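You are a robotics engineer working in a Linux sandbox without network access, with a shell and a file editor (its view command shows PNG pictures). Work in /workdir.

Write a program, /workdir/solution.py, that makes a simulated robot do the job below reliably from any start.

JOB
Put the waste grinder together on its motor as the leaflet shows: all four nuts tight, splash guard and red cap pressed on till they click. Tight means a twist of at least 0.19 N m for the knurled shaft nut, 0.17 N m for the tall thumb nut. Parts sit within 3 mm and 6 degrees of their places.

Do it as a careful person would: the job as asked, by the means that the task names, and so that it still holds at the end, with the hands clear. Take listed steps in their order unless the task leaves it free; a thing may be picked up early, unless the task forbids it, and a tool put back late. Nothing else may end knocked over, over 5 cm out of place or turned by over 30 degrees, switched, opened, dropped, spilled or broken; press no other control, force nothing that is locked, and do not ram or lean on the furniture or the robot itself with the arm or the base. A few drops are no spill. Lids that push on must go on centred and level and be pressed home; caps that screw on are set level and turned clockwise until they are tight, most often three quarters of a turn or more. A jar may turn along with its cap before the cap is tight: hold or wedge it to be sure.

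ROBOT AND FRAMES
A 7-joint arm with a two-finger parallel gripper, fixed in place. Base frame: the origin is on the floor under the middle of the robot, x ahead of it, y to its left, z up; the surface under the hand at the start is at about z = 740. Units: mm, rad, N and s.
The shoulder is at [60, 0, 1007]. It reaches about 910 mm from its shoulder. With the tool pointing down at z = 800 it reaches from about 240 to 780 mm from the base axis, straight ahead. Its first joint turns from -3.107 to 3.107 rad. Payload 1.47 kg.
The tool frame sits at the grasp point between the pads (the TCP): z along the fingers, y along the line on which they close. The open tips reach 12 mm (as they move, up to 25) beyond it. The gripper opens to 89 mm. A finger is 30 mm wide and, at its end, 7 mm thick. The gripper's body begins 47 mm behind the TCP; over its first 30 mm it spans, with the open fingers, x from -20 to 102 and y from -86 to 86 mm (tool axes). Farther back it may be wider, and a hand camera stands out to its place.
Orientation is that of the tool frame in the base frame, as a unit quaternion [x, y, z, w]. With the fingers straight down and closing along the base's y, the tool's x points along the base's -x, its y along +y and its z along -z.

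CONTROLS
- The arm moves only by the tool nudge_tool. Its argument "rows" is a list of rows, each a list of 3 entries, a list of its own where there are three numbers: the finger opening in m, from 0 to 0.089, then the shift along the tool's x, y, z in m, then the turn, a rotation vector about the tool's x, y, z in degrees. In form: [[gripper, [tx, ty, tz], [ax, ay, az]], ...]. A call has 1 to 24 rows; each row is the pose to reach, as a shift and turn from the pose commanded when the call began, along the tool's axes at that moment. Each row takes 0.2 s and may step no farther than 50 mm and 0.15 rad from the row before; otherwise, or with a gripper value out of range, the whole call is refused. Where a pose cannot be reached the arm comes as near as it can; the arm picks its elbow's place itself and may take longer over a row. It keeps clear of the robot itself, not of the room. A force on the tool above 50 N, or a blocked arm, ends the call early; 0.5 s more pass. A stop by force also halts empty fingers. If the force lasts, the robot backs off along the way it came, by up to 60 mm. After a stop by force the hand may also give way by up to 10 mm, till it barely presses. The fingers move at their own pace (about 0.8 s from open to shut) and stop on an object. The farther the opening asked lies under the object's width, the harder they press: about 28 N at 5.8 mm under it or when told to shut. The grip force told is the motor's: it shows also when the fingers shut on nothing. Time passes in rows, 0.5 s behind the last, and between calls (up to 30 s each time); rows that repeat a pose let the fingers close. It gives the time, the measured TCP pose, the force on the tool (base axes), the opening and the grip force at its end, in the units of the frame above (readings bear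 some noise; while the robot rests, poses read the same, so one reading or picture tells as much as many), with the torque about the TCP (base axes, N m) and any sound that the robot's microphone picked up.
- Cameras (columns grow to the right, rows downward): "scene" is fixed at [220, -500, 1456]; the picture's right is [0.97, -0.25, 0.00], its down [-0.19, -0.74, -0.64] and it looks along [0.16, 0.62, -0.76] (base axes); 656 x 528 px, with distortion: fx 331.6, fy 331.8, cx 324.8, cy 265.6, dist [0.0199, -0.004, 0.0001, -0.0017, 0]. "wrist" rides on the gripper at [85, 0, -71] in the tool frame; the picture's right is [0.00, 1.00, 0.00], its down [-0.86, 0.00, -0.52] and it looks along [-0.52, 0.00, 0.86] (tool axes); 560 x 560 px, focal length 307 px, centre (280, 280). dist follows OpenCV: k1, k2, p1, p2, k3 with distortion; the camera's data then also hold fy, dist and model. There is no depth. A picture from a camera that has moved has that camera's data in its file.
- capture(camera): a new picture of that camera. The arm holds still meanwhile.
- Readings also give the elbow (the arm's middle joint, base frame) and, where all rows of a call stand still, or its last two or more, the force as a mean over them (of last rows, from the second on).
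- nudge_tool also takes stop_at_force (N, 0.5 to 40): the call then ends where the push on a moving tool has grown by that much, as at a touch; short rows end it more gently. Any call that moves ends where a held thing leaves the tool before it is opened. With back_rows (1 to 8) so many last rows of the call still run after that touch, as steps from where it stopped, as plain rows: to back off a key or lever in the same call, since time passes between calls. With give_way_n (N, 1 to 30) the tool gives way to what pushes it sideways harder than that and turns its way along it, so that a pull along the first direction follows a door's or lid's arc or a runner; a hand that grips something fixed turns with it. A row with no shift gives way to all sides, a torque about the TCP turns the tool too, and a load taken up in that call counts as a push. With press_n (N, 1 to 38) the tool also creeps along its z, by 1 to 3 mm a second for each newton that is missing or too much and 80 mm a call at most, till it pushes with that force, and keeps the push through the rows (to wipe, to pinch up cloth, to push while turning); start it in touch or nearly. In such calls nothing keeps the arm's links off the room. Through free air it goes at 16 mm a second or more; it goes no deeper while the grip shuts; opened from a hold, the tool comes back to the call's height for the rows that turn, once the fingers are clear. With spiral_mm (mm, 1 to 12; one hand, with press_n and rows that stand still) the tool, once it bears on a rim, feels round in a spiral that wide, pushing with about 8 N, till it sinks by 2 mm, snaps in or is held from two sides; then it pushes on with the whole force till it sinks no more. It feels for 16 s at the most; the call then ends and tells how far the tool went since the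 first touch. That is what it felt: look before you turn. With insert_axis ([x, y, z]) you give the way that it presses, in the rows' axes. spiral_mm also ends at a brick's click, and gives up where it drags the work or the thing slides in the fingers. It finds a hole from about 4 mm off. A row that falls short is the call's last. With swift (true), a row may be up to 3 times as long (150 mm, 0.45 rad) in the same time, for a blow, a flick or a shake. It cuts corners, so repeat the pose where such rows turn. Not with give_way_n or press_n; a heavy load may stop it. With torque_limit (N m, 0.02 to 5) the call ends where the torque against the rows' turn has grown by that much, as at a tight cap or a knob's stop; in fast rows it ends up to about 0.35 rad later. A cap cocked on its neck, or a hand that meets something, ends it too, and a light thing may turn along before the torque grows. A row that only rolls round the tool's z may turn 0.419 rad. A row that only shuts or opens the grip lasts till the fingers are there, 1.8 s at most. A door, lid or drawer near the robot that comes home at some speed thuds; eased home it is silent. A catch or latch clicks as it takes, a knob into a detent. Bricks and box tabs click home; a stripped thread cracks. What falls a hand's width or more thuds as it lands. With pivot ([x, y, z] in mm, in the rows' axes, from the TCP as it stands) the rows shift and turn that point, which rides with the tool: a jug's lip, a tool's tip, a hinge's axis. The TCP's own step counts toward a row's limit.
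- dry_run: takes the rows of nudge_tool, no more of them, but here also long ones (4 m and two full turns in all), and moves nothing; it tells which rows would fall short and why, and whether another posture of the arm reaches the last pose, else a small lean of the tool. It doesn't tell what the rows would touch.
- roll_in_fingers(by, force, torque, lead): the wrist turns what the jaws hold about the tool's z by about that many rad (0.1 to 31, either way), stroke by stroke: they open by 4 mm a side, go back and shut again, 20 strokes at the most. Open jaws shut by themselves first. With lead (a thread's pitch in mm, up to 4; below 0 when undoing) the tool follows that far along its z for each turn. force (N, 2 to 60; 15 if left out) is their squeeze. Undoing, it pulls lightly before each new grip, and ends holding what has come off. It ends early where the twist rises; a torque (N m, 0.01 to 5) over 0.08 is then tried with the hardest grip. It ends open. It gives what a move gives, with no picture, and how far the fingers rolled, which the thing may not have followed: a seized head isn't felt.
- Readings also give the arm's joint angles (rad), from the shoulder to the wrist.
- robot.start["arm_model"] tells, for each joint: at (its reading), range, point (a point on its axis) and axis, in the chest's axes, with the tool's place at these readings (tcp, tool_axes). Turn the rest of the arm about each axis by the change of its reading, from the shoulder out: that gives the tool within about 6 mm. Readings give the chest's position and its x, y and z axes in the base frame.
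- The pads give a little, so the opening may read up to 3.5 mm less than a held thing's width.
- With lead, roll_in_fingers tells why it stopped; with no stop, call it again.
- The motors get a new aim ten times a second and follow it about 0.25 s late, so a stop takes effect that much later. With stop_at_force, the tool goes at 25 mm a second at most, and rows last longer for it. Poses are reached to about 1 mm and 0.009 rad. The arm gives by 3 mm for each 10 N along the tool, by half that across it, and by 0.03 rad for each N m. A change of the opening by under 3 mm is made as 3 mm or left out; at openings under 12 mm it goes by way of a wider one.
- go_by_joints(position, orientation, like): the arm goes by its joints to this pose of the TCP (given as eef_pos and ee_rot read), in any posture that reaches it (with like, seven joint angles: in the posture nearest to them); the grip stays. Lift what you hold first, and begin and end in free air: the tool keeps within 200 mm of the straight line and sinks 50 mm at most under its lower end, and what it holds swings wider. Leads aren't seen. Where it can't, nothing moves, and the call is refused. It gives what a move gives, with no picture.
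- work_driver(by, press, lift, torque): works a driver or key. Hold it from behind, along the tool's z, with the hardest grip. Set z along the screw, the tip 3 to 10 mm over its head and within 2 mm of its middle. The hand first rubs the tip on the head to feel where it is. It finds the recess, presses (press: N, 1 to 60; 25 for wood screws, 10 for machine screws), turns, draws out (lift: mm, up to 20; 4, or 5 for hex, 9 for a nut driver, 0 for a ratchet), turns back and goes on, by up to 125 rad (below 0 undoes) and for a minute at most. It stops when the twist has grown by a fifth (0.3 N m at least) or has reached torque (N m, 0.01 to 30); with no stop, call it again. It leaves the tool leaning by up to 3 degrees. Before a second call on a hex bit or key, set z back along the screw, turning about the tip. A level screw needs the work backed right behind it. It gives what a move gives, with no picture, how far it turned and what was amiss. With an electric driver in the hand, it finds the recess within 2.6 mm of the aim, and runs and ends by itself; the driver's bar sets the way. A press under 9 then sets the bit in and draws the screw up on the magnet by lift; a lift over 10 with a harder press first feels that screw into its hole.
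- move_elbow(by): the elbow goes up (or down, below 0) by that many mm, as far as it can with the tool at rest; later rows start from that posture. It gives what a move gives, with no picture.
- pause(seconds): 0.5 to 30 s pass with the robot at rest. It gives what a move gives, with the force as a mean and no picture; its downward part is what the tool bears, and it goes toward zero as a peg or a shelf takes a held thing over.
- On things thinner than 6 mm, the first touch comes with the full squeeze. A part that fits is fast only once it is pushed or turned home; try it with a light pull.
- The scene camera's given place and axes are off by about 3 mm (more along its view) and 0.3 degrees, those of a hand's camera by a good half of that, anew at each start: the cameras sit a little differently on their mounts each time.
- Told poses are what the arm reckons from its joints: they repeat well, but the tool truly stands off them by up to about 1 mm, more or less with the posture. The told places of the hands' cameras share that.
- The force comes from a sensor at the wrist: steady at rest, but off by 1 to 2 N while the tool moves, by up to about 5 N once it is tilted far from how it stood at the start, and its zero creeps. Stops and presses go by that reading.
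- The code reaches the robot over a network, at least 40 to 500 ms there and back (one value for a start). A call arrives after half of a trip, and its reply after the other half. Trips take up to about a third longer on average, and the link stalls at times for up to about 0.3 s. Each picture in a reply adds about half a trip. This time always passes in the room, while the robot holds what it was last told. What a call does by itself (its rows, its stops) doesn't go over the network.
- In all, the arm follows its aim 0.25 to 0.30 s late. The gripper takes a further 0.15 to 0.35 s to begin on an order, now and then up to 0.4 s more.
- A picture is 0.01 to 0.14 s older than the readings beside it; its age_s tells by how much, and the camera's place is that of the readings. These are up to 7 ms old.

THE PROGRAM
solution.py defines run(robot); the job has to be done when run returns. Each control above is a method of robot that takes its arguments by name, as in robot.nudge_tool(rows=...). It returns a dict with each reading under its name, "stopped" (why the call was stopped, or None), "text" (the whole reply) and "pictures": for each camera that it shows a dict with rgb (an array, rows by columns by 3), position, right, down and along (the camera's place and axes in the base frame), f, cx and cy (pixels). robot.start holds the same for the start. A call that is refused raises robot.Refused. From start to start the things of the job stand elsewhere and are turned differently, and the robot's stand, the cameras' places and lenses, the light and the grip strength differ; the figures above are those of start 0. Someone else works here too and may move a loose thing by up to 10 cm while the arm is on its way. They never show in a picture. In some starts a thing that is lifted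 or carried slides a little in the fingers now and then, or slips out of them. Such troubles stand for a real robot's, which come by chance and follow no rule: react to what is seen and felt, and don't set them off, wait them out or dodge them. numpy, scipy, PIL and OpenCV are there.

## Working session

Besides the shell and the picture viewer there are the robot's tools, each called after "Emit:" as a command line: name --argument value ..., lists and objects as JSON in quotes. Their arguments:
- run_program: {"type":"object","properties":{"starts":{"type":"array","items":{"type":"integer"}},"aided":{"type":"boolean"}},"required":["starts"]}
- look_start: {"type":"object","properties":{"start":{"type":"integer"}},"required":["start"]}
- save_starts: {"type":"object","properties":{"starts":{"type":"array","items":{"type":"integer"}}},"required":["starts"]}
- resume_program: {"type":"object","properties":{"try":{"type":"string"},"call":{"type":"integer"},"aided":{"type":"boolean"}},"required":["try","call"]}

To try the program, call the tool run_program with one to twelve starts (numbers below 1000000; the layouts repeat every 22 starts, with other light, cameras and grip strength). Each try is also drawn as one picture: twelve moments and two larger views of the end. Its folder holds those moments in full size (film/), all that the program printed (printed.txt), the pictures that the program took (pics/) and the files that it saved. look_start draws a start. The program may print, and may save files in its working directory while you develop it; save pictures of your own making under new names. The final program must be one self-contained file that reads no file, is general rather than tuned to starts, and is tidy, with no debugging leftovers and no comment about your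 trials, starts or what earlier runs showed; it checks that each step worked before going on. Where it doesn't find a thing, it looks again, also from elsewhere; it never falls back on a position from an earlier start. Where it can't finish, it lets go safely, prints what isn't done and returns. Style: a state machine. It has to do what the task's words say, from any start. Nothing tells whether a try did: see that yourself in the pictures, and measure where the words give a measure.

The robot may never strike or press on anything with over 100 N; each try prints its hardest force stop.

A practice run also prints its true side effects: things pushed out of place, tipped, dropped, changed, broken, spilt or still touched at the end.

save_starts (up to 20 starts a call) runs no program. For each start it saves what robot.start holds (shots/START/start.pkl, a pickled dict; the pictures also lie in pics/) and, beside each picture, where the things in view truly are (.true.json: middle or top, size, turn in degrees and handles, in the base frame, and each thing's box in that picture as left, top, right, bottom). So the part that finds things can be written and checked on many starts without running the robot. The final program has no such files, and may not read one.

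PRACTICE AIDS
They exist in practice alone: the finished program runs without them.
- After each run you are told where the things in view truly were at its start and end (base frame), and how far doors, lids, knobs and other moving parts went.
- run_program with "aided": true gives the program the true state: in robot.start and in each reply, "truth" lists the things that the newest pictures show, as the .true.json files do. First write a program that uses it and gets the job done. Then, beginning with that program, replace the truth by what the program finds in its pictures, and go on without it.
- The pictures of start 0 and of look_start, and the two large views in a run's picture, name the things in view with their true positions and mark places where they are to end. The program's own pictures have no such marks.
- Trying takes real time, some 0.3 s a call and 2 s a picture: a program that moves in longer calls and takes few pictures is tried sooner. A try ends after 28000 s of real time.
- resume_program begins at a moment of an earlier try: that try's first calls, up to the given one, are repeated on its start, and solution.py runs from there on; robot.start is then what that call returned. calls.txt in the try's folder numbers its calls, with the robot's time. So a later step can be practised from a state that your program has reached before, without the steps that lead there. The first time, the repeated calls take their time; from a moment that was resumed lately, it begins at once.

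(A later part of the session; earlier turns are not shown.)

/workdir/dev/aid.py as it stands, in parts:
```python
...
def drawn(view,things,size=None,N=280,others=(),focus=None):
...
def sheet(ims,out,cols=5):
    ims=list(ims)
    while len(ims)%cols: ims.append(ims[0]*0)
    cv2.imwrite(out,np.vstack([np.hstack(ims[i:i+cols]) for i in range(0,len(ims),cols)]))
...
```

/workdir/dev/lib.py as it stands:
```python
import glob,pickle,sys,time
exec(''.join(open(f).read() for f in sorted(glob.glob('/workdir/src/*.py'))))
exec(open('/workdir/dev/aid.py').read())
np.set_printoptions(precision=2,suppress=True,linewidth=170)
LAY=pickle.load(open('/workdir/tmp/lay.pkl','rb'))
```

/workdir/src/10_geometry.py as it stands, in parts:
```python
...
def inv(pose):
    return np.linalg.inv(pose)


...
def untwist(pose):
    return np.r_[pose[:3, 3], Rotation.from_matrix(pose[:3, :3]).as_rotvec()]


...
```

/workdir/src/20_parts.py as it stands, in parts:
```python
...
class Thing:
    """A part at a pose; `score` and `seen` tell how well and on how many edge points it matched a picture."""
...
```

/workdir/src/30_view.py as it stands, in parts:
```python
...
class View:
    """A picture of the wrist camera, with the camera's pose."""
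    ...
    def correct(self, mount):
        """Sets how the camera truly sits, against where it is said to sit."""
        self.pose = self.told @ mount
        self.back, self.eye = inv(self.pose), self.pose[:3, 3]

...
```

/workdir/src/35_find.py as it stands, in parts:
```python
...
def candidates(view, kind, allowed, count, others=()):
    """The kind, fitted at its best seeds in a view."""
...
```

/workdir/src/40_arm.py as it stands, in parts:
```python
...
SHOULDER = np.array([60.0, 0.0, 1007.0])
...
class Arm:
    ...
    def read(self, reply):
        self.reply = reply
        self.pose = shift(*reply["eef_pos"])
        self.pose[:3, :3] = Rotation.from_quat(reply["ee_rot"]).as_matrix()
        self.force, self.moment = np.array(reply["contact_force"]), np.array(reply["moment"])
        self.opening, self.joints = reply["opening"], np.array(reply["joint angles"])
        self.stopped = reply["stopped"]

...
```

Emit:
run_program --starts '[27,31,33,34,35,36,37,38,39,40,41,42]' --aided true

```text
start 27: the program ran to its end; ended at 49 s after 32 calls; force stops 0; side effects: none; picture: runs/022_start27/film.png
truly, at the start (base frame, mm): shaft seal middle [445.0, 341.0, 744.0], turned -130.0 degrees; shaft spacer middle [265.0, 416.0, 745.0], turned -35.0 degrees; spinning plate middle [675.0, 315.0, 748.0], turned -32.0 degrees; swivel lug middle [629.0, 210.0, 746.0], turned 15.0 degrees; swivel lug middle [354.0, 420.0, 746.0], turned -108.0 degrees; grind ring middle [853.0, 337.0, 760.0], turned -50.0 degrees; grinder hopper middle [421.0, 646.0, 781.0], turned -41.0 degrees; knurled shaft nut middle [782.0, 234.0, 748.0], turned -100.0 degrees; tall thumb nut middle [423.0, 248.0, 750.0], turned -83.0 degrees; tall thumb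 nut middle [509.0, 297.0, 750.0], turned -122.0 degrees; tall thumb nut middle [624.0, 99.0, 750.0], turned 163.0 degrees; splash guard middle [292.0, 514.0, 748.0], turned 159.0 degrees; inlet cap middle [389.0, 450.0, 749.0], turned 141.0 degrees
truly, at the end (base frame, mm): shaft seal middle [445.0, 341.0, 744.0], turned -130.0 degrees; shaft spacer middle [265.0, 416.0, 745.0], turned -35.0 degrees; spinning plate middle [675.0, 315.0, 748.0], turned -32.0 degrees; swivel lug middle [629.0, 210.0, 746.0], turned 15.0 degrees; swivel lug middle [354.0, 420.0, 746.0], turned -108.0 degrees; grind ring middle [853.0, 337.0, 760.0], turned -50.0 degrees; grinder hopper middle [421.0, 646.0, 781.0], turned -41.0 degrees; knurled shaft nut middle [782.0, 234.0, 748.0], turned -100.0 degrees; tall thumb nut middle [423.0, 248.0, 750.0], turned -83.0 degrees; tall thumb nut middle [509.0, 297.0, 750.0], turned -122.0 degrees; tall thumb nut middle [624.0, 99.0, 750.0], turned 163.0 degrees; splash guard middle [292.0, 514.0, 748.0], turned 159.0 degrees; inlet cap middle [389.0, 450.0, 749.0], turned 141.0 degrees; grinder motor middle [536.0, 465.0, 814.0], turned -45.0 degrees; leaflet middle [713.0, 679.0, 873.0], turned -40.0 degrees

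start 31: the program ran to its end; ended at 45 s after 32 calls; force stops 0; side effects: none; picture: runs/022_start31/film.png
truly, at the start (base frame, mm): shaft seal middle [332.0, 345.0, 744.0], turned -143.0 degrees; shaft spacer middle [460.0, 638.0, 745.0], turned 80.0 degrees; spinning plate middle [494.0, 303.0, 748.0], turned -48.0 degrees; swivel lug middle [134.0, 443.0, 746.0], turned 27.0 degrees; swivel lug middle [257.0, 340.0, 746.0], turned -16.0 degrees; grind ring middle [664.0, 367.0, 760.0], turned -35.0 degrees; grinder hopper middle [256.0, 703.0, 781.0], turned -42.0 degrees; knurled shaft nut middle [481.0, 579.0, 748.0], turned -107.0 degrees; tall thumb nut middle [170.0, 389.0, 750.0], turned 152.0 degrees; tall thumb nut middle [542.0, 195.0, 750.0], turned 178.0 degrees; tall thumb nut middle [587.0, 459.0, 750.0], turned -166.0 degrees; splash guard middle [142.0, 586.0, 748.0], turned -68.0 degrees; inlet cap middle [230.0, 459.0, 749.0], turned -43.0 degrees
truly, at the end (base frame, mm): shaft seal middle [332.0, 345.0, 744.0], turned -143.0 degrees; shaft spacer middle [460.0, 638.0, 745.0], turned 80.0 degrees; spinning plate middle [494.0, 303.0, 748.0], turned -48.0 degrees; swivel lug middle [134.0, 443.0, 746.0], turned 27.0 degrees; swivel lug middle [257.0, 340.0, 746.0], turned -16.0 degrees; grind ring middle [664.0, 367.0, 760.0], turned -35.0 degrees; grinder hopper middle [256.0, 703.0, 781.0], turned -42.0 degrees; knurled shaft nut middle [481.0, 579.0, 748.0], turned -107.0 degrees; tall thumb nut middle [170.0, 389.0, 750.0], turned 152.0 degrees; tall thumb nut middle [542.0, 195.0, 750.0], turned 178.0 degrees; tall thumb nut middle [587.0, 459.0, 750.0], turned -166.0 degrees; splash guard middle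 [142.0, 586.0, 748.0], turned -68.0 degrees; inlet cap middle [230.0, 459.0, 749.0], turned -43.0 degrees; grinder motor middle [359.0, 500.0, 814.0], turned -45.0 degrees

start 33: the program ran to its end; ended at 46 s after 30 calls; force stops 0; side effects: none; picture: runs/022_start33/film.png
truly, at the start (base frame, mm): shaft seal middle [321.0, 437.0, 744.0], turned 25.0 degrees; shaft spacer middle [500.0, 460.0, 745.0], turned -158.0 degrees; spinning plate middle [537.0, 351.0, 748.0], turned 39.0 degrees; swivel lug middle [168.0, 492.0, 746.0], turned -10.0 degrees; swivel lug middle [545.0, 177.0, 746.0], turned -65.0 degrees; grind ring middle [655.0, 487.0, 760.0], turned -35.0 degrees; grinder hopper middle [321.0, 768.0, 781.0], turned -160.0 degrees; knurled shaft nut middle [281.0, 539.0, 748.0], turned 123.0 degrees; tall thumb nut middle [216.0, 540.0, 750.0], turned -52.0 degrees; tall thumb nut middle [586.0, 248.0, 750.0], turned 146.0 degrees; tall thumb nut middle [362.0, 337.0, 751.0], turned -73.0 degrees; splash guard middle [120.0, 627.0, 748.0], turned -43.0 degrees; inlet cap middle [229.0, 480.0, 749.0], turned 112.0 degrees; grinder motor middle [430.0, 571.0, 814.0], turned -45.0 degrees; nut holder middle [462.0, 285.0, 751.0], turned -45.0 degrees
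truly, at the end (base frame, mm): shaft seal middle [321.0, 437.0, 744.0], turned 25.0 degrees; shaft spacer middle [500.0, 460.0, 745.0], turned -158.0 degrees; spinning plate middle [537.0, 351.0, 748.0], turned 39.0 degrees; swivel lug middle [168.0, 492.0, 746.0], turned -10.0 degrees; swivel lug middle [545.0, 177.0, 746.0], turned -65.0 degrees; grind ring middle [655.0, 487.0, 760.0], turned -35.0 degrees; grinder hopper middle [321.0, 768.0, 781.0], turned -160.0 degrees; knurled shaft nut middle [281.0, 539.0, 748.0], turned 123.0 degrees; tall thumb nut middle [216.0, 540.0, 750.0], turned -52.0 degrees; tall thumb nut middle [586.0, 248.0, 750.0], turned 146.0 degrees; tall thumb nut middle [362.0, 337.0, 751.0], turned -73.0 degrees; splash guard middle [120.0, 627.0, 748.0], turned -43.0 degrees; inlet cap middle [229.0, 480.0, 749.0], turned 112.0 degrees; leaflet middle [654.0, 792.0, 873.0], turned -45.0 degrees; grinder motor middle [430.0, 571.0, 814.0], turned -45.0 degrees; resin cartridge middle [769.0, 324.0, 795.0], turned -45.0 degrees

start 34: the program ran to its end; ended at 66 s after 38 calls; force stops 0; side effects: none; picture: runs/022_start34/film.png
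truly, at the start (base frame, mm): shaft seal middle [100.0, 401.0, 744.0], turned 24.0 degrees; shaft spacer middle [255.0, 264.0, 745.0], turned 47.0 degrees; spinning plate middle [409.0, 275.0, 748.0], turned -137.0 degrees; swivel lug middle [127.0, 484.0, 746.0], turned -81.0 degrees; swivel lug middle [479.0, 140.0, 746.0], turned 10.0 degrees; grind ring middle [511.0, 385.0, 760.0], turned 60.0 degrees; grinder hopper middle [216.0, 659.0, 781.0], turned -37.0 degrees; knurled shaft nut middle [152.0, 309.0, 748.0], turned -65.0 degrees; tall thumb nut middle [181.0, 351.0, 751.0], turned 171.0 degrees; tall thumb nut middle [141.0, 436.0, 750.0], turned 148.0 degrees; tall thumb nut middle [287.0, 327.0, 750.0], turned -150.0 degrees; splash guard middle [0.0, 490.0, 748.0], turned 78.0 degrees; inlet cap middle [150.0, 537.0, 749.0], turned 166.0 degrees; grinder motor middle [324.0, 465.0, 814.0], turned -45.0 degrees
truly, at the end (base frame, mm): shaft seal middle [100.0, 401.0, 744.0], turned 24.0 degrees; shaft spacer middle [255.0, 264.0, 745.0], turned 47.0 degrees; spinning plate middle [409.0, 275.0, 748.0], turned -137.0 degrees; swivel lug middle [127.0, 484.0, 746.0], turned -81.0 degrees; swivel lug middle [479.0, 140.0, 746.0], turned 10.0 degrees; grind ring middle [511.0, 385.0, 760.0], turned 60.0 degrees; grinder hopper middle [216.0, 659.0, 781.0], turned -37.0 degrees; knurled shaft nut middle [152.0, 309.0, 748.0], turned -65.0 degrees; tall thumb nut middle [181.0, 351.0, 751.0], turned 171.0 degrees; tall thumb nut middle [141.0, 436.0, 750.0], turned 148.0 degrees; tall thumb nut middle [287.0, 327.0, 750.0], turned -150.0 degrees; splash guard middle [0.0, 490.0, 748.0], turned 78.0 degrees; inlet cap middle [150.0, 537.0, 749.0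], turned 166.0 degrees; grinder motor middle [324.0, 465.0, 814.0], turned -45.0 degrees; nut holder middle [356.0, 179.0, 751.0], turned -45.0 degrees; housing seal middle [501.0, 41.0, 743.0], turned -45.0 degrees

start 35: the program ran to its end; ended at 51 s after 31 calls; force stops 0; side effects: none; picture: runs/022_start35/film.png
truly, at the start (base frame, mm): shaft seal middle [380.0, 240.0, 744.0], turned 148.0 degrees; shaft spacer middle [323.0, 230.0, 745.0], turned 30.0 degrees; spinning plate middle [501.0, 204.0, 748.0], turned -45.0 degrees; swivel lug middle [253.0, 330.0, 746.0], turned 40.0 degrees; swivel lug middle [303.0, 284.0, 746.0], turned 120.0 degrees; grind ring middle [616.0, 307.0, 760.0], turned 170.0 degrees; grinder hopper middle [287.0, 587.0, 781.0], turned -43.0 degrees; knurled shaft nut middle [537.0, 86.0, 748.0], turned 72.0 degrees; tall thumb nut middle [417.0, 139.0, 755.0], turned 72.0 degrees; tall thumb nut middle [646.0, 162.0, 751.0], turned 168.0 degrees; tall thumb nut middle [310.0, 180.0, 751.0], turned 99.0 degrees; splash guard middle [163.0, 410.0, 748.0], turned -27.0 degrees; inlet cap middle [234.0, 276.0, 749.0], turned -65.0 degrees; grinder motor middle [394.0, 394.0, 814.0], turned -45.0 degrees; nut holder middle [419.0, 94.0, 751.0], turned -32.0 degrees; inlet elbow middle [654.0, 60.0, 755.0], turned -45.0 degrees
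truly, at the end (base frame, mm): shaft seal middle [380.0, 240.0, 744.0], turned 148.0 degrees; shaft spacer middle [323.0, 230.0, 745.0], turned 30.0 degrees; spinning plate middle [501.0, 204.0, 748.0], turned -45.0 degrees; swivel lug middle [253.0, 330.0, 746.0], turned 40.0 degrees; swivel lug middle [303.0, 284.0, 746.0], turned 120.0 degrees; grind ring middle [616.0, 307.0, 760.0], turned 170.0 degrees; grinder hopper middle [287.0, 587.0, 781.0], turned -43.0 degrees; knurled shaft nut middle [537.0, 86.0, 748.0], turned 72.0 degrees; tall thumb nut middle [417.0, 139.0, 755.0], turned 72.0 degrees; tall thumb nut middle [646.0, 162.0, 751.0], turned 168.0 degrees; tall thumb nut middle [310.0, 180.0, 751.0], turned 99.0 degrees; splash guard middle [163.0, 410.0, 748.0], turned -27.0 degrees; inlet cap middle [234.0, 276.0, 749.0], turned -65.0 degrees; grinder motor middle [394.0, 394.0, 814.0], turned -45.0 degrees; leaflet middle [524.0, 657.0, 873.0], turned -48.0 degrees

start 36: the program ran to its end; ended at 50 s after 30 calls; force stops 0; side effects: none; picture: runs/022_start36/film.png
truly, at the start (base frame, mm): shaft seal middle [82.0, 462.0, 744.0], turned -120.0 degrees; shaft spacer middle [226.0, 364.0, 745.0], turned -64.0 degrees; spinning plate middle [470.0, 309.0, 748.0], turned 142.0 degrees; swivel lug middle [488.0, 111.0, 746.0], turned -60.0 degrees; swivel lug middle [204.0, 462.0, 746.0], turned -32.0 degrees; grind ring middle [558.0, 420.0, 760.0], turned -50.0 degrees; grinder hopper middle [247.0, 722.0, 781.0], turned -132.0 degrees; knurled shaft nut middle [260.0, 438.0, 748.0], turned -139.0 degrees; tall thumb nut middle [312.0, 204.0, 751.0], turned -101.0 degrees; tall thumb nut middle [308.0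, 343.0, 750.0], turned -101.0 degrees; tall thumb nut middle [635.0, 333.0, 750.0], turned -163.0 degrees; splash guard middle [158.0, 543.0, 748.0], turned 26.0 degrees; inlet cap middle [-6.0, 561.0, 749.0], turned 114.0 degrees; nut holder middle [391.0, 214.0, 751.0], turned -45.0 degrees; resin cartridge middle [699.0, 253.0, 795.0], turned -45.0 degrees; inlet elbow middle [619.0, 166.0, 755.0], turned -45.0 degrees
truly, at the end (base frame, mm): shaft seal middle [82.0, 462.0, 744.0], turned -120.0 degrees; shaft spacer middle [226.0, 364.0, 745.0], turned -64.0 degrees; spinning plate middle [470.0, 309.0, 748.0], turned 142.0 degrees; swivel lug middle [488.0, 111.0, 746.0], turned -60.0 degrees; swivel lug middle [204.0, 462.0, 746.0], turned -32.0 degrees; grind ring middle [558.0, 420.0, 760.0], turned -50.0 degrees; grinder hopper middle [247.0, 722.0, 781.0], turned -132.0 degrees; knurled shaft nut middle [260.0, 438.0, 748.0], turned -139.0 degrees; tall thumb nut middle [312.0, 204.0, 751.0], turned -101.0 degrees; tall thumb nut middle [308.0, 343.0, 750.0], turned -101.0 degrees; tall thumb nut middle [635.0, 333.0, 750.0], turned -163.0 degrees; splash guard middle [158.0, 543.0, 748.0], turned 26.0 degrees; inlet cap middle [-6.0, 561.0, 749.0], turned 114.0 degrees; grinder motor middle [359.0, 500.0, 814.0], turned -45.0 degrees

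start 37: the program ran to its end; ended at 48 s after 31 calls; force stops 0; side effects: none; picture: runs/022_start37/film.png
truly, at the start (base frame, mm): shaft seal middle [351.0, -280.0, 744.0], turned -56.0 degrees; shaft spacer middle [33.0, -491.0, 745.0], turned -114.0 degrees; spinning plate middle [190.0, -595.0, 748.0], turned -84.0 degrees; swivel lug middle [304.0, -382.0, 746.0], turned 66.0 degrees; swivel lug middle [337.0, -334.0, 746.0], turned 121.0 degrees; grind ring middle [370.0, -635.0, 760.0], turned -147.0 degrees; grinder hopper middle [624.0, -332.0, 781.0], turned -124.0 degrees; knurled shaft nut middle [284.0, -245.0, 748.0], turned 153.0 degrees; tall thumb nut middle [139.0, -447.0, 755.0], turned 127.0 degrees; tall thumb nut middle [68.0, -550.0, 751.0], turned -150.0 degrees; tall thumb nut middle [300.0, -486.0, 750.0], turned 91.0 degrees; splash guard middle [453.0, -154.0, 748.0], turned 63.0 degrees; inlet cap middle [523.0, -83.0, 749.0], turned 121.0 degrees; grinder motor middle [429.0, -430.0, 814.0], turned -135.0 degrees
truly, at the end (base frame, mm): shaft spacer middle [33.0, -491.0, 745.0], turned -114.0 degrees; spinning plate middle [190.0, -595.0, 748.0], turned -84.0 degrees; grind ring middle [370.0, -635.0, 760.0], turned -147.0 degrees; grinder hopper middle [624.0, -332.0, 781.0], turned -124.0 degrees; knurled shaft nut middle [284.0, -245.0, 748.0], turned 153.0 degrees; tall thumb nut middle [139.0, -447.0, 755.0], turned 127.0 degrees; tall thumb nut middle [68.0, -550.0, 751.0], turned -150.0 degrees; tall thumb nut middle [300.0, -486.0, 750.0], turned 91.0 degrees; splash guard middle [453.0, -154.0, 748.0], turned 63.0 degrees; inlet cap middle [523.0, -83.0, 749.0], turned 121.0 degrees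; leaflet middle [589.0, -689.0, 873.0], turned -137.0 degrees; grinder motor middle [429.0, -430.0, 814.0], turned -135.0 degrees

start 38: the program ran to its end; ended at 42 s after 32 calls; force stops 0; side effects: none; picture: runs/022_start38/film.png
truly, at the start (base frame, mm): shaft seal middle [358.0, 389.0, 744.0], turned 6.0 degrees; shaft spacer middle [529.0, 404.0, 745.0], turned 79.0 degrees; spinning plate middle [584.0, 274.0, 748.0], turned 153.0 degrees; swivel lug middle [300.0, 345.0, 746.0], turned -88.0 degrees; swivel lug middle [239.0, 576.0, 746.0], turned -165.0 degrees; grind ring middle [629.0, 453.0, 760.0], turned -48.0 degrees; grinder hopper middle [354.0, 722.0, 781.0], turned -41.0 degrees; knurled shaft nut middle [403.0, 293.0, 748.0], turned 44.0 degrees; tall thumb nut middle [255.0, 383.0, 751.0], turned 163.0 degrees; tall thumb nut middle [471.0, 325.0, 751.0], turned -83.0 degrees; tall thumb nut middle [417.0, 342.0, 750.0], turned 145.0 degrees; splash guard middle [132.0, 585.0, 748.0], turned 38.0 degrees; inlet cap middle [314.0, 563.0, 749.0], turned 146.0 degrees
truly, at the end (base frame, mm): shaft seal middle [358.0, 389.0, 744.0], turned 6.0 degrees; shaft spacer middle [529.0, 404.0, 745.0], turned 79.0 degrees; spinning plate middle [584.0, 274.0, 748.0], turned 153.0 degrees; swivel lug middle [300.0, 345.0, 746.0], turned -88.0 degrees; swivel lug middle [239.0, 576.0, 746.0], turned -165.0 degrees; grind ring middle [629.0, 453.0, 760.0], turned -48.0 degrees; grinder hopper middle [354.0, 722.0, 781.0], turned -41.0 degrees; knurled shaft nut middle [403.0, 293.0, 748.0], turned 44.0 degrees; tall thumb nut middle [255.0, 383.0, 751.0], turned 163.0 degrees; tall thumb nut middle [471.0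, 325.0, 751.0], turned -83.0 degrees; tall thumb nut middle [417.0, 342.0, 750.0], turned 145.0 degrees; splash guard middle [132.0, 585.0, 748.0], turned 38.0 degrees; inlet cap middle [314.0, 563.0, 749.0], turned 146.0 degrees; grinder motor middle [430.0, 500.0, 814.0], turned -45.0 degrees

start 39: the program ran to its end; ended at 42 s after 30 calls; force stops 0; side effects: none; picture: runs/022_start39/film.png
truly, at the start (base frame, mm): shaft seal middle [258.0, 444.0, 744.0], turned -7.0 degrees; shaft spacer middle [412.0, 190.0, 745.0], turned 37.0 degrees; spinning plate middle [571.0, 274.0, 748.0], turned -45.0 degrees; swivel lug middle [298.0, 392.0, 746.0], turned -77.0 degrees; swivel lug middle [317.0, 514.0, 746.0], turned 102.0 degrees; grind ring middle [696.0, 355.0, 760.0], turned -68.0 degrees; grinder hopper middle [362.0, 656.0, 781.0], turned -40.0 degrees; knurled shaft nut middle [399.0, 272.0, 748.0], turned -78.0 degrees; tall thumb nut middle [658.0, 183.0, 751.0], turned -100.0 degrees; tall thumb nut middle [571.0, 81.0, 750.0], turned -136.0 degrees; tall thumb nut middle [546.0, 209.0, 750.0], turned 30.0 degrees; splash guard middle [182.0, 548.0, 748.0], turned -56.0 degrees; inlet cap middle [365.0, 341.0, 749.0], turned -29.0 degrees; grinder motor middle [465.0, 465.0, 814.0], turned -45.0 degrees
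truly, at the end (base frame, mm): shaft seal middle [258.0, 444.0, 744.0], turned -7.0 degrees; shaft spacer middle [412.0, 190.0, 745.0], turned 37.0 degrees; spinning plate middle [571.0, 274.0, 748.0], turned -45.0 degrees; swivel lug middle [298.0, 392.0, 746.0], turned -77.0 degrees; swivel lug middle [317.0, 514.0, 746.0], turned 102.0 degrees; grind ring middle [696.0, 355.0, 760.0], turned -68.0 degrees; grinder hopper middle [362.0, 656.0, 781.0], turned -40.0 degrees; knurled shaft nut middle [399.0, 272.0, 748.0], turned -78.0 degrees; tall thumb nut middle [658.0, 183.0, 751.0], turned -100.0 degrees; tall thumb nut middle [571.0, 81.0, 750.0], turned -136.0 degrees; tall thumb nut middle [546.0, 209.0, 750.0], turned 30.0 degrees; splash guard middle [182.0, 548.0, 748.0], turned -56.0 degrees; inlet cap middle [365.0, 341.0, 749.0], turned -29.0 degrees; grinder motor middle [465.0, 465.0, 814.0], turned -45.0 degrees

start 40: the program ran to its end; ended at 56 s after 31 calls; force stops 0; side effects: none; picture: runs/022_start40/film.png
truly, at the start (base frame, mm): shaft seal middle [287.0, 430.0, 744.0], turned 121.0 degrees; shaft spacer middle [312.0, 558.0, 745.0], turned -112.0 degrees; spinning plate middle [487.0, 82.0, 748.0], turned 91.0 degrees; swivel lug middle [621.0, 270.0, 746.0], turned -127.0 degrees; swivel lug middle [314.0, 272.0, 746.0], turned 60.0 degrees; grind ring middle [444.0, -66.0, 760.0], turned -82.0 degrees; grinder hopper middle [568.0, 491.0, 781.0], turned -84.0 degrees; knurled shaft nut middle [556.0, -44.0, 748.0], turned -40.0 degrees; tall thumb nut middle [375.0, 227.0, 751.0], turned 141.0 degrees; tall thumb nut middle [355.0, 145.0, 750.0], turned -159.0 degrees; tall thumb nut middle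 [294.0, 188.0, 750.0], turned -159.0 degrees; splash guard middle [387.0, 463.0, 748.0], turned -33.0 degrees; inlet cap middle [646.0, 179.0, 749.0], turned -158.0 degrees; grinder motor middle [507.0, 250.0, 814.0], turned -90.0 degrees; nut holder middle [328.0, 25.0, 751.0], turned -90.0 degrees; inlet elbow middle [455.0, -170.0, 755.0], turned -90.0 degrees
truly, at the end (base frame, mm): shaft seal middle [287.0, 430.0, 744.0], turned 121.0 degrees; shaft spacer middle [312.0, 558.0, 745.0], turned -112.0 degrees; spinning plate middle [487.0, 82.0, 748.0], turned 91.0 degrees; swivel lug middle [621.0, 270.0, 746.0], turned -127.0 degrees; swivel lug middle [314.0, 272.0, 746.0], turned 60.0 degrees; grind ring middle [444.0, -66.0, 760.0], turned -82.0 degrees; grinder hopper middle [568.0, 491.0, 781.0], turned -84.0 degrees; knurled shaft nut middle [556.0, -44.0, 748.0], turned -40.0 degrees; tall thumb nut middle [375.0, 227.0, 751.0], turned 141.0 degrees; tall thumb nut middle [355.0, 145.0, 750.0], turned -159.0 degrees; tall thumb nut middle [294.0, 188.0, 750.0], turned -159.0 degrees; splash guard middle [387.0, 463.0, 748.0], turned -33.0 degrees; inlet cap middle [646.0, 179.0, 749.0], turned -158.0 degrees; grinder motor middle [507.0, 250.0, 814.0], turned -90.0 degrees

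start 41: the program ran to its end; ended at 46 s after 30 calls; force stops 0; side effects: none; picture: runs/022_start41/film.png
truly, at the start (base frame, mm): shaft seal middle [493.0, 64.0, 744.0], turned 89.0 degrees; shaft spacer middle [426.0, -36.0, 745.0], turned -133.0 degrees; spinning plate middle [548.0, -210.0, 748.0], turned -90.0 degrees; swivel lug middle [428.0, 96.0, 746.0], turned 128.0 degrees; swivel lug middle [446.0, 40.0, 746.0], turned 91.0 degrees; grind ring middle [720.0, -204.0, 760.0], turned -85.0 degrees; grinder hopper middle [638.0, 200.0, 781.0], turned -7.0 degrees; knurled shaft nut middle [449.0, -117.0, 748.0], turned 62.0 degrees; tall thumb nut middle [529.0, -325.0, 750.0], turned -132.0 degrees; tall thumb nut middle [557.0, -122.0, 751.0], turned -6.0 degrees; tall thumb nut middle [456.0, -37.0, 750.0], turned -143.0 degrees; splash guard middle [386.0, 272.0, 748.0], turned -27.0 degrees; inlet cap middle [487.0, 222.0, 749.0], turned 140.0 degrees; nut holder middle [428.0, -225.0, 751.0], turned -90.0 degrees; grinder motor middle [607.0, 0.0, 814.0], turned -90.0 degrees
truly, at the end (base frame, mm): shaft seal middle [493.0, 64.0, 744.0], turned 89.0 degrees; shaft spacer middle [426.0, -36.0, 745.0], turned -133.0 degrees; spinning plate middle [548.0, -210.0, 748.0], turned -90.0 degrees; swivel lug middle [428.0, 96.0, 746.0], turned 128.0 degrees; swivel lug middle [446.0, 40.0, 746.0], turned 91.0 degrees; grind ring middle [720.0, -204.0, 760.0], turned -85.0 degrees; grinder hopper middle [638.0, 200.0, 781.0], turned -7.0 degrees; knurled shaft nut middle [449.0, -117.0, 748.0], turned 62.0 degrees; tall thumb nut middle [529.0, -325.0, 750.0], turned -132.0 degrees; tall thumb nut middle [557.0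, -122.0, 751.0], turned -6.0 degrees; tall thumb nut middle [456.0, -37.0, 750.0], turned -143.0 degrees; splash guard middle [386.0, 272.0, 748.0], turned -27.0 degrees; inlet cap middle [487.0, 222.0, 749.0], turned 140.0 degrees; grinder motor middle [607.0, 0.0, 814.0], turned -90.0 degrees

start 42: the program ran to its end; ended at 57 s after 38 calls; force stops 0; side effects: none; picture: runs/022_start42/film.png
truly, at the start (base frame, mm): shaft seal middle [197.0, 417.0, 744.0], turned -123.0 degrees; shaft spacer middle [336.0, 209.0, 745.0], turned 9.0 degrees; spinning plate middle [576.0, 160.0, 748.0], turned -48.0 degrees; swivel lug middle [307.0, 389.0, 746.0], turned 36.0 degrees; swivel lug middle [348.0, 340.0, 746.0], turned -46.0 degrees; grind ring middle [685.0, 299.0, 760.0], turned -35.0 degrees; grinder hopper middle [314.0, 611.0, 781.0], turned -45.0 degrees; knurled shaft nut middle [224.0, 486.0, 748.0], turned 10.0 degrees; tall thumb nut middle [278.0, 327.0, 751.0], turned 161.0 degrees; tall thumb nut middle [546.0, 293.0, 751.0], turned -52.0 degrees; tall thumb nut middle [473.0, 227.0, 751.0], turned 170.0 degrees; splash guard middle [122.0, 531.0, 748.0], turned 102.0 degrees; inlet cap middle [406.0, 280.0, 749.0], turned 96.0 degrees; nut holder middle [462.0, 144.0, 751.0], turned -45.0 degrees; grinder motor middle [430.0, 430.0, 814.0], turned -45.0 degrees
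truly, at the end (base frame, mm): shaft seal middle [197.0, 417.0, 744.0], turned -123.0 degrees; shaft spacer middle [336.0, 209.0, 745.0], turned 9.0 degrees; spinning plate middle [576.0, 160.0, 748.0], turned -48.0 degrees; swivel lug middle [307.0, 389.0, 746.0], turned 36.0 degrees; swivel lug middle [348.0, 340.0, 746.0], turned -46.0 degrees; grind ring middle [685.0, 299.0, 760.0], turned -35.0 degrees; grinder hopper middle [314.0, 611.0, 781.0], turned -45.0 degrees; knurled shaft nut middle [224.0, 486.0, 748.0], turned 10.0 degrees; tall thumb nut middle [278.0, 327.0, 751.0], turned 161.0 degrees; tall thumb nut middle [546.0, 293.0, 751.0], turned -52.0 degrees; tall thumb nut middle [473.0, 227.0, 751.0], turned 170.0 degrees; splash guard middle [122.0, 531.0, 748.0], turned 102.0 degrees; inlet cap middle [406.0, 280.0, 749.0], turned 96.0 degrees; nut holder middle [462.0, 144.0, 751.0], turned -45.0 degrees; grinder motor middle [430.0, 430.0, 814.0], turned -45.0 degrees; housing seal middle [607.0, 6.0, 743.0], turned -45.0 degrees
```

```bash
cd /workdir && cat > dev/data.py <<'E'
def load(start):
    f=(glob.glob(f'/workdir/runs/022_start{start}/survey.pkl')+glob.glob(f'/workdir/runs/021_start{start}/survey.pkl'))[0]
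    pics,mount,motor,s0,s1=pickle.load(open(f,'rb'))
    V=[View(p,o) for p,o,t in pics]
    for v in V: v.correct(mount)
    T=[x for x in map(from_truth,LAY[start%22]) if x]
    return V,motor,T,(s0,s1,mount)
E
cat > tmp/t6.py <<'E'
exec(open('/workdir/dev/lib.py').read()); exec(open('/workdir/dev/data.py').read())
ims=[]
for s in range(22,43):
    V,M,T,x=load(s); B=[t for t in T if t.kind=='motor'][0].pose
    print(s,'%.2f %.2f'%x[:2],untwist(inv(B)@M)*[1,1,1,57,57,57],untwist(x[2])*[1,1,1,57,57,57])
    if s in (24,27,35): ims+=[cv2.resize(v.rgb[...,::-1],(400,400),interpolation=cv2.INTER_AREA) for v in V[6:]]
sheet(ims[:16],'tmp/a.png',4)
E
python tmp/t6.py
```

```text
22 0.56 0.52 [ 0.5  -0.04  0.   -0.    0.    0.14] [-0.44 -1.15  0.67 -0.24  0.15  0.11]
23 0.55 0.55 [ 0.03 -0.58 -0.    0.    0.   -0.05] [ 0.59  0.04 -0.02 -0.37 -0.08 -0.08]
24 0.57 0.49 [ 0.15 -0.38 -0.   -0.    0.   -0.18] [ 0.05 -0.99 -1.31 -0.38  0.03  0.  ]
25 0.67 0.59 [ 0.77 -0.47 -0.01 -0.    0.01  0.2 ] [ 1.01 -1.66  1.77 -0.44 -0.17 -0.13]
26 0.55 0.54 [ 0.94 -0.7  -0.01  0.    0.    0.04] [ 2.89  0.98 -1.25 -0.14 -0.21 -0.23]
27 0.72 0.64 [-0.07  0.08 -0.   -0.    0.   -0.07] [-0.41 -0.78 -0.75 -0.38  0.14  0.12]
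28 0.67 0.60 [ 0.73  0.07 -0.01 -0.    0.   -0.1 ] [ 0.12  0.68  1.1  -0.23  0.   -0.01]
29 0.65 0.62 [ 0.15  0.49 -0.02 -0.    0.   -0.1 ] [-0.69 -1.22 -3.   -0.21 -0.18 -0.07]
30 0.77 0.66 [ 0.53 -0.22 -0.01 -0.    0.   -0.02] [ 0.14 -0.88  1.52 -0.44  0.05  0.  ]
31 0.59 0.50 [ 0.36 -0.24 -0.01 -0.    0.   -0.03] [ 0.45 -1.03 -1.45 -0.4  -0.    0.02]
32 0.64 0.44 [   0.86   -0.37   -0.01    0.     -0.   -139.33] [-1.4  -2.06 -2.55 -0.54 -0.07 -0.01]
33 0.75 0.57 [   0.61    0.52   -0.01    0.      0.   -109.31] [ 0.39 -1.11 -1.14 -0.41  0.22  0.12]
34 0.67 0.55 [ -0.28   0.32  -0.01  -0.     0.   109.39] [ 0.3  -1.77 -0.31 -0.05 -0.04 -0.06]
35 0.64 0.37 [ 0.82  2.31 -0.01  0.    0.    0.85] [ 4.84  2.07 -2.32  0.66 -0.76 -0.65]
36 0.66 0.58 [-0.18  0.51 -0.   -0.    0.    0.13] [ 1.19 -0.52  2.06 -0.34  0.15  0.05]
37 0.65 0.48 [  -0.77   -0.01   -0.01   -0.      0.   -109.41] [ 0.55 -0.06 -1.66 -0.22  0.16  0.04]
38 0.72 0.64 [-0.22 -0.31 -0.02 -0.    0.    0.23] [ 1.54 -0.13 -1.64 -0.28  0.02 -0.08]
39 0.70 0.63 [-0.58 -0.69 -0.01 -0.    0.   -0.14] [ 0.37 -2.21 -1.34 -0.34  0.04 -0.02]
40 0.75 0.66 [ 1.14  0.04 -0.   -0.   -0.    0.05] [-0.85 -0.78  1.68 -0.31 -0.14 -0.06]
41 0.59 0.55 [ 0.44 -0.4  -0.02 -0.    0.    0.2 ] [ 1.15  0.85 -3.06 -0.38  0.16  0.05]
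42 0.66 0.50 [ -0.62   0.23  -0.01   0.     0.   109.3 ] [-0.21 -0.13  0.77 -0.45 -0.09 -0.01]
```

View /workdir/tmp/a.png

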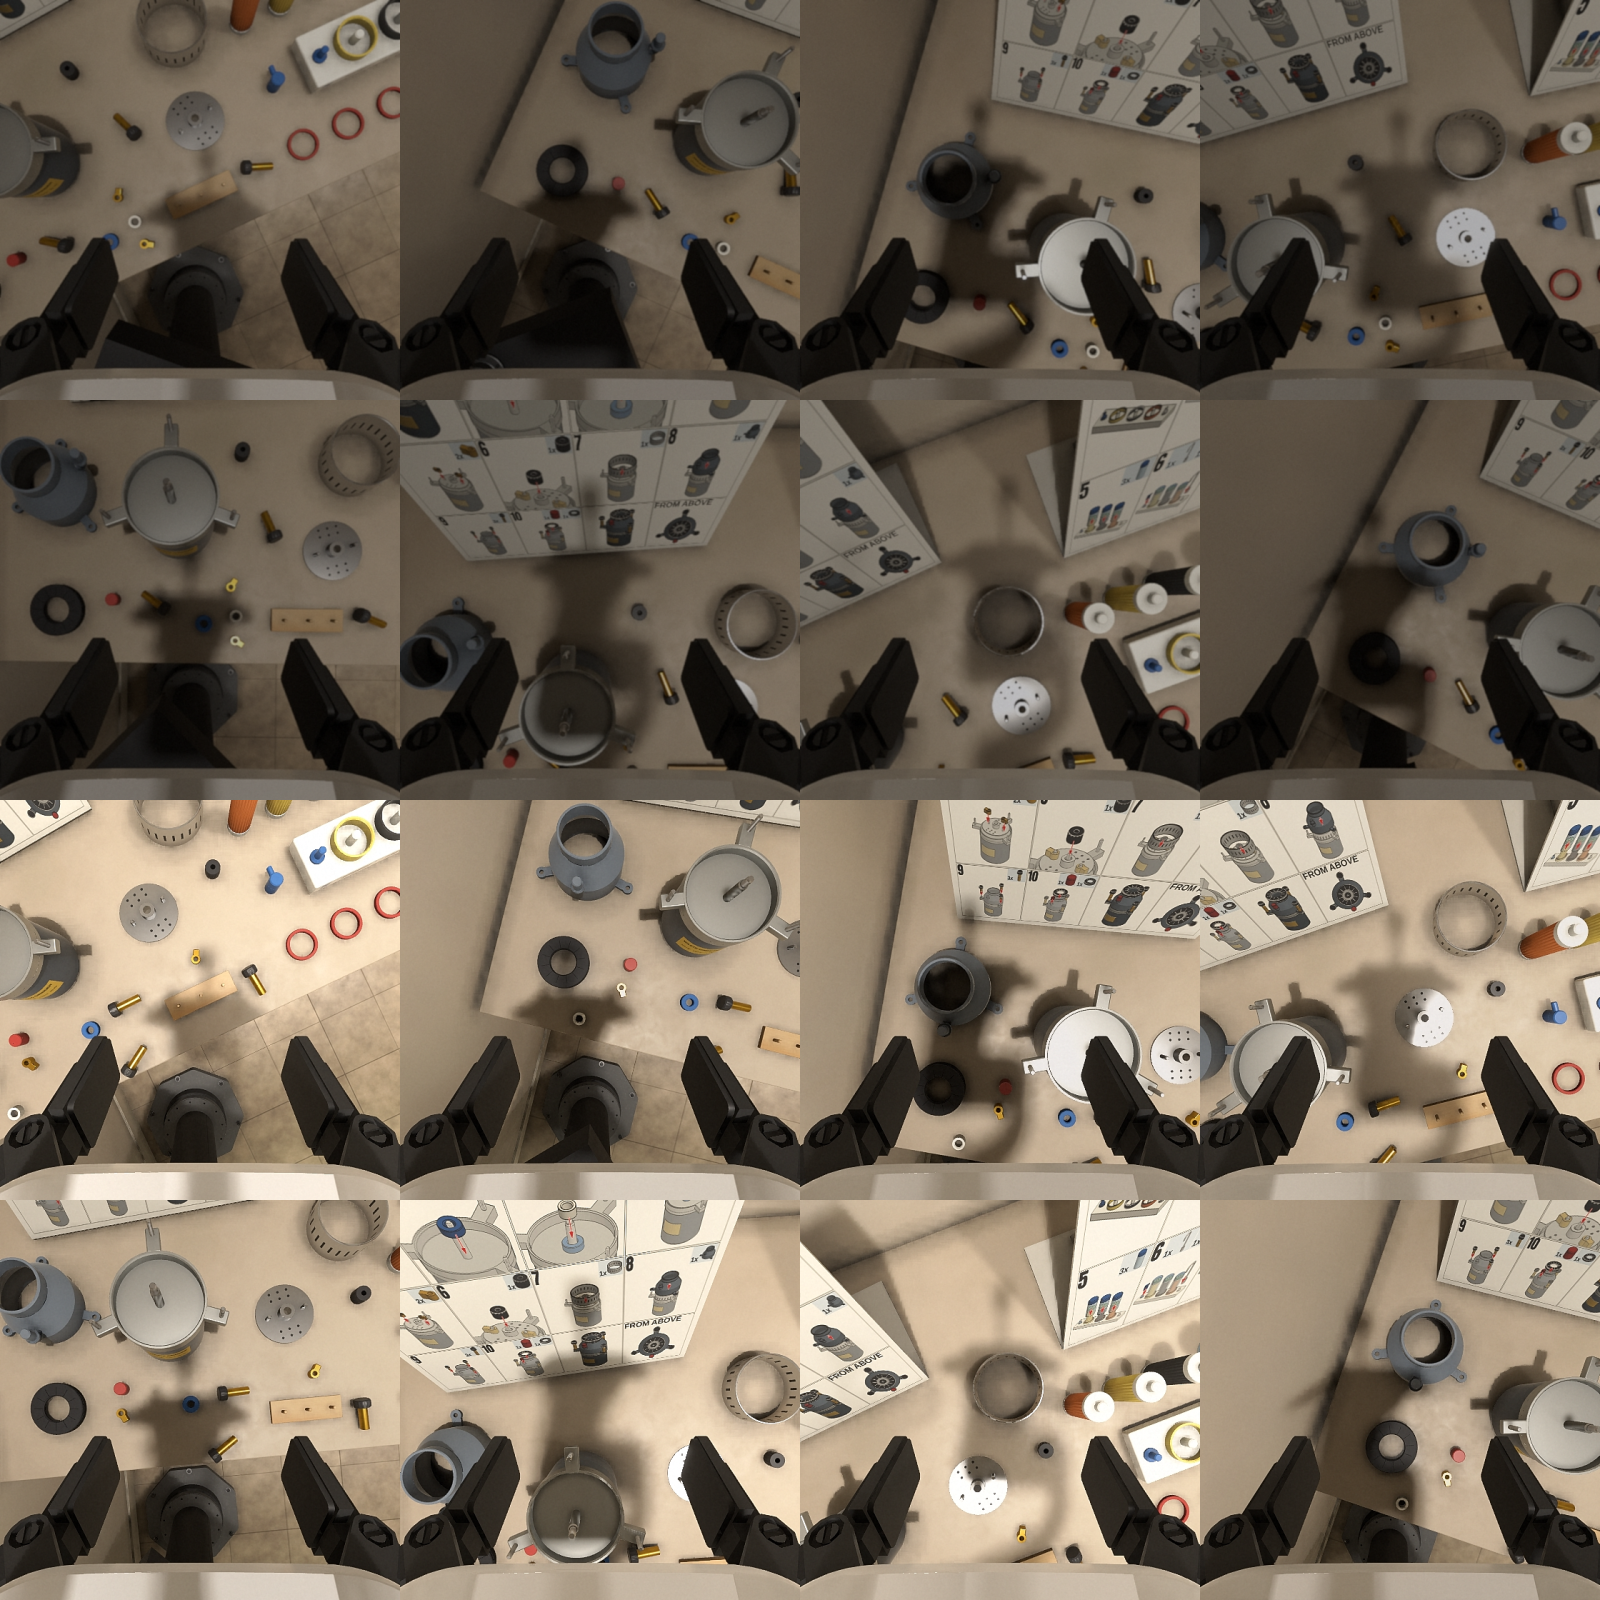

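```bash
cd /workdir && cat > tmp/t7.py <<'E'
exec(open('/workdir/dev/lib.py').read()); exec(open('/workdir/dev/data.py').read())
ims=[]
for s in range(22,43):
    V,M,T,x=load(s); B=[t for t in T if t.kind=='motor'][0].pose
    for v in V: v.correct(np.eye(4))
    o=[]
    for v in V[:6]:
        c=candidates(v,'motor',lambda p: 250<np.hypot(*(p-SHOULDER)[:2])<850,4 if v in V[:3] else 1)
        c=[k for k in c if k.seen>300]
        if not c: o.append('--'); continue
        m=max(c,key=lambda k:k.score); e=untwist(inv(B)@m.pose)
        o.append('%.2f(%.1f %.1f %d)'%(m.score,e[0],e[1],e[5]*57.3))
    print(s,*o)
    if s in(35,32): ims+=[drawn(v,[Thing('motor',B)],N=500) for v in V[3:6]]
sheet(ims,'tmp/a.png',3)
E
time python tmp/t7.py
```

```text
22 0.23(11.1 206.1 -129) -- 0.56(1.7 -0.3 0) 0.51(0.6 -0.0 0) 0.52(0.3 -0.1 0) 0.45(0.6 0.0 0)
23 0.34(-10.3 -12.3 -10) 0.55(2.2 0.5 0) 0.31(-127.8 -507.5 161) 0.50(-1.0 0.3 0) 0.57(1.3 -0.1 0) 0.46(0.1 -1.9 0)
24 0.55(1.5 -1.4 0) 0.55(0.6 -0.6 0) 0.57(1.3 -1.7 -110) 0.45(0.3 -0.5 0) 0.46(0.1 0.2 0) 0.38(0.7 -0.6 0)
25 0.67(0.8 -0.6 0) 0.66(0.8 0.7 0) 0.31(-84.4 -510.1 160) 0.53(0.2 -0.5 0) 0.44(1.4 -0.1 0) 0.55(1.3 -1.1 0)
26 0.53(-1.4 0.6 0) 0.21(60.8 174.4 -158) 0.55(1.2 0.4 0) 0.42(-1.0 -2.2 110) 0.45(1.0 1.5 0) 0.41(3.5 -1.5 0)
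27 0.72(1.7 0.8 0) 0.28(-368.7 208.1 100) 0.71(2.4 0.6 0) 0.61(-0.3 0.4 0) 0.57(0.1 0.0 0) 0.58(-0.0 -0.3 0)
28 0.67(1.6 -0.4 0) 0.67(0.9 0.2 0) 0.66(2.0 -1.3 0) 0.60(-0.4 1.4 0) 0.63(2.5 0.4 0) 0.56(0.0 -1.6 0)
29 0.64(1.7 -1.7 0) 0.65(1.6 -1.4 0) 0.29(317.7 -65.9 110) 0.48(1.5 1.1 0) 0.41(0.5 -0.6 0) 0.43(-1.3 2.0 0)
30 0.77(2.1 -0.2 0) 0.76(2.1 0.7 0) 0.36(-77.4 -661.3 177) 0.64(-0.3 0.8 0) 0.59(1.5 0.1 0) 0.61(0.4 -1.4 0)
31 0.58(0.7 1.6 0) 0.24(8.4 197.8 121) 0.59(1.6 0.2 0) 0.44(0.3 -0.4 0) 0.49(0.1 0.5 0) 0.39(1.3 -0.4 0)
32 0.64(1.1 -4.3 0) 0.64(4.2 -3.8 0) 0.31(-111.3 -497.5 162) 0.36(4.4 2.1 -111) 0.40(-0.5 -2.0 0) 0.39(0.3 1.4 0)
33 0.75(2.7 4.2 0) 0.74(0.7 4.4 0) 0.75(2.1 2.3 0) 0.55(-0.2 -0.3 0) 0.53(0.4 1.6 0) 0.56(1.7 0.4 0)
34 0.67(-3.4 1.5 0) 0.59(-2.8 -0.8 110) 0.66(-3.0 2.6 0) 0.65(0.9 -0.9 0) 0.64(-1.9 0.0 0) 0.60(0.4 1.7 0)
35 0.64(2.7 4.8 0) 0.62(-1.0 3.9 0) 0.29(-88.2 -479.2 160) 0.57(-1.5 -2.0 0) 0.59(0.3 3.4 0) 0.52(4.0 -0.8 0)
36 0.66(1.0 3.5 0) 0.66(0.2 4.5 0) 0.32(194.2 -167.8 104) 0.52(-2.1 0.6 0) 0.49(0.0 1.7 0) 0.53(1.3 -1.4 0)
37 0.64(-0.4 2.6 0) 0.19(24.0 203.7 5) 0.65(0.8 1.6 0) 0.44(-1.8 -0.0 0) 0.47(-0.6 0.8 0) 0.42(0.4 -0.5 0)
38 0.60(-1.2 3.4 110) 0.29(-380.8 184.3 2) 0.72(-2.1 3.5 0) 0.53(-1.7 -1.1 0) 0.55(-0.1 1.4 0) 0.43(1.2 -0.6 0)
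39 0.68(-2.5 0.5 0) 0.70(-4.5 0.2 0) 0.70(-0.8 0.1 0) 0.61(-0.1 -2.2 0) 0.62(-2.1 -0.2 0) 0.54(0.5 0.5 0)
40 0.74(2.9 -0.8 0) 0.75(3.2 0.6 0) 0.75(1.4 -1.0 0) 0.59(1.1 1.7 0) 0.55(2.5 -0.7 0) 0.63(-0.1 -0.8 0)
41 0.57(1.5 -0.8 0) 0.59(-0.3 2.3 0) 0.26(199.7 -143.1 -13) 0.33(-0.5 1.7 -110) 0.42(4.0 2.5 -110) 0.33(0.8 -5.1 0)
42 0.66(1.8 -1.1 0) 0.65(1.1 0.8 0) 0.27(182.9 -104.3 1) 0.60(-1.0 1.8 0) 0.61(1.0 0.1 0) 0.54(-1.8 -0.9 0)
real	0m59.539s
user	0m59.755s
sys	0m0.266s
```

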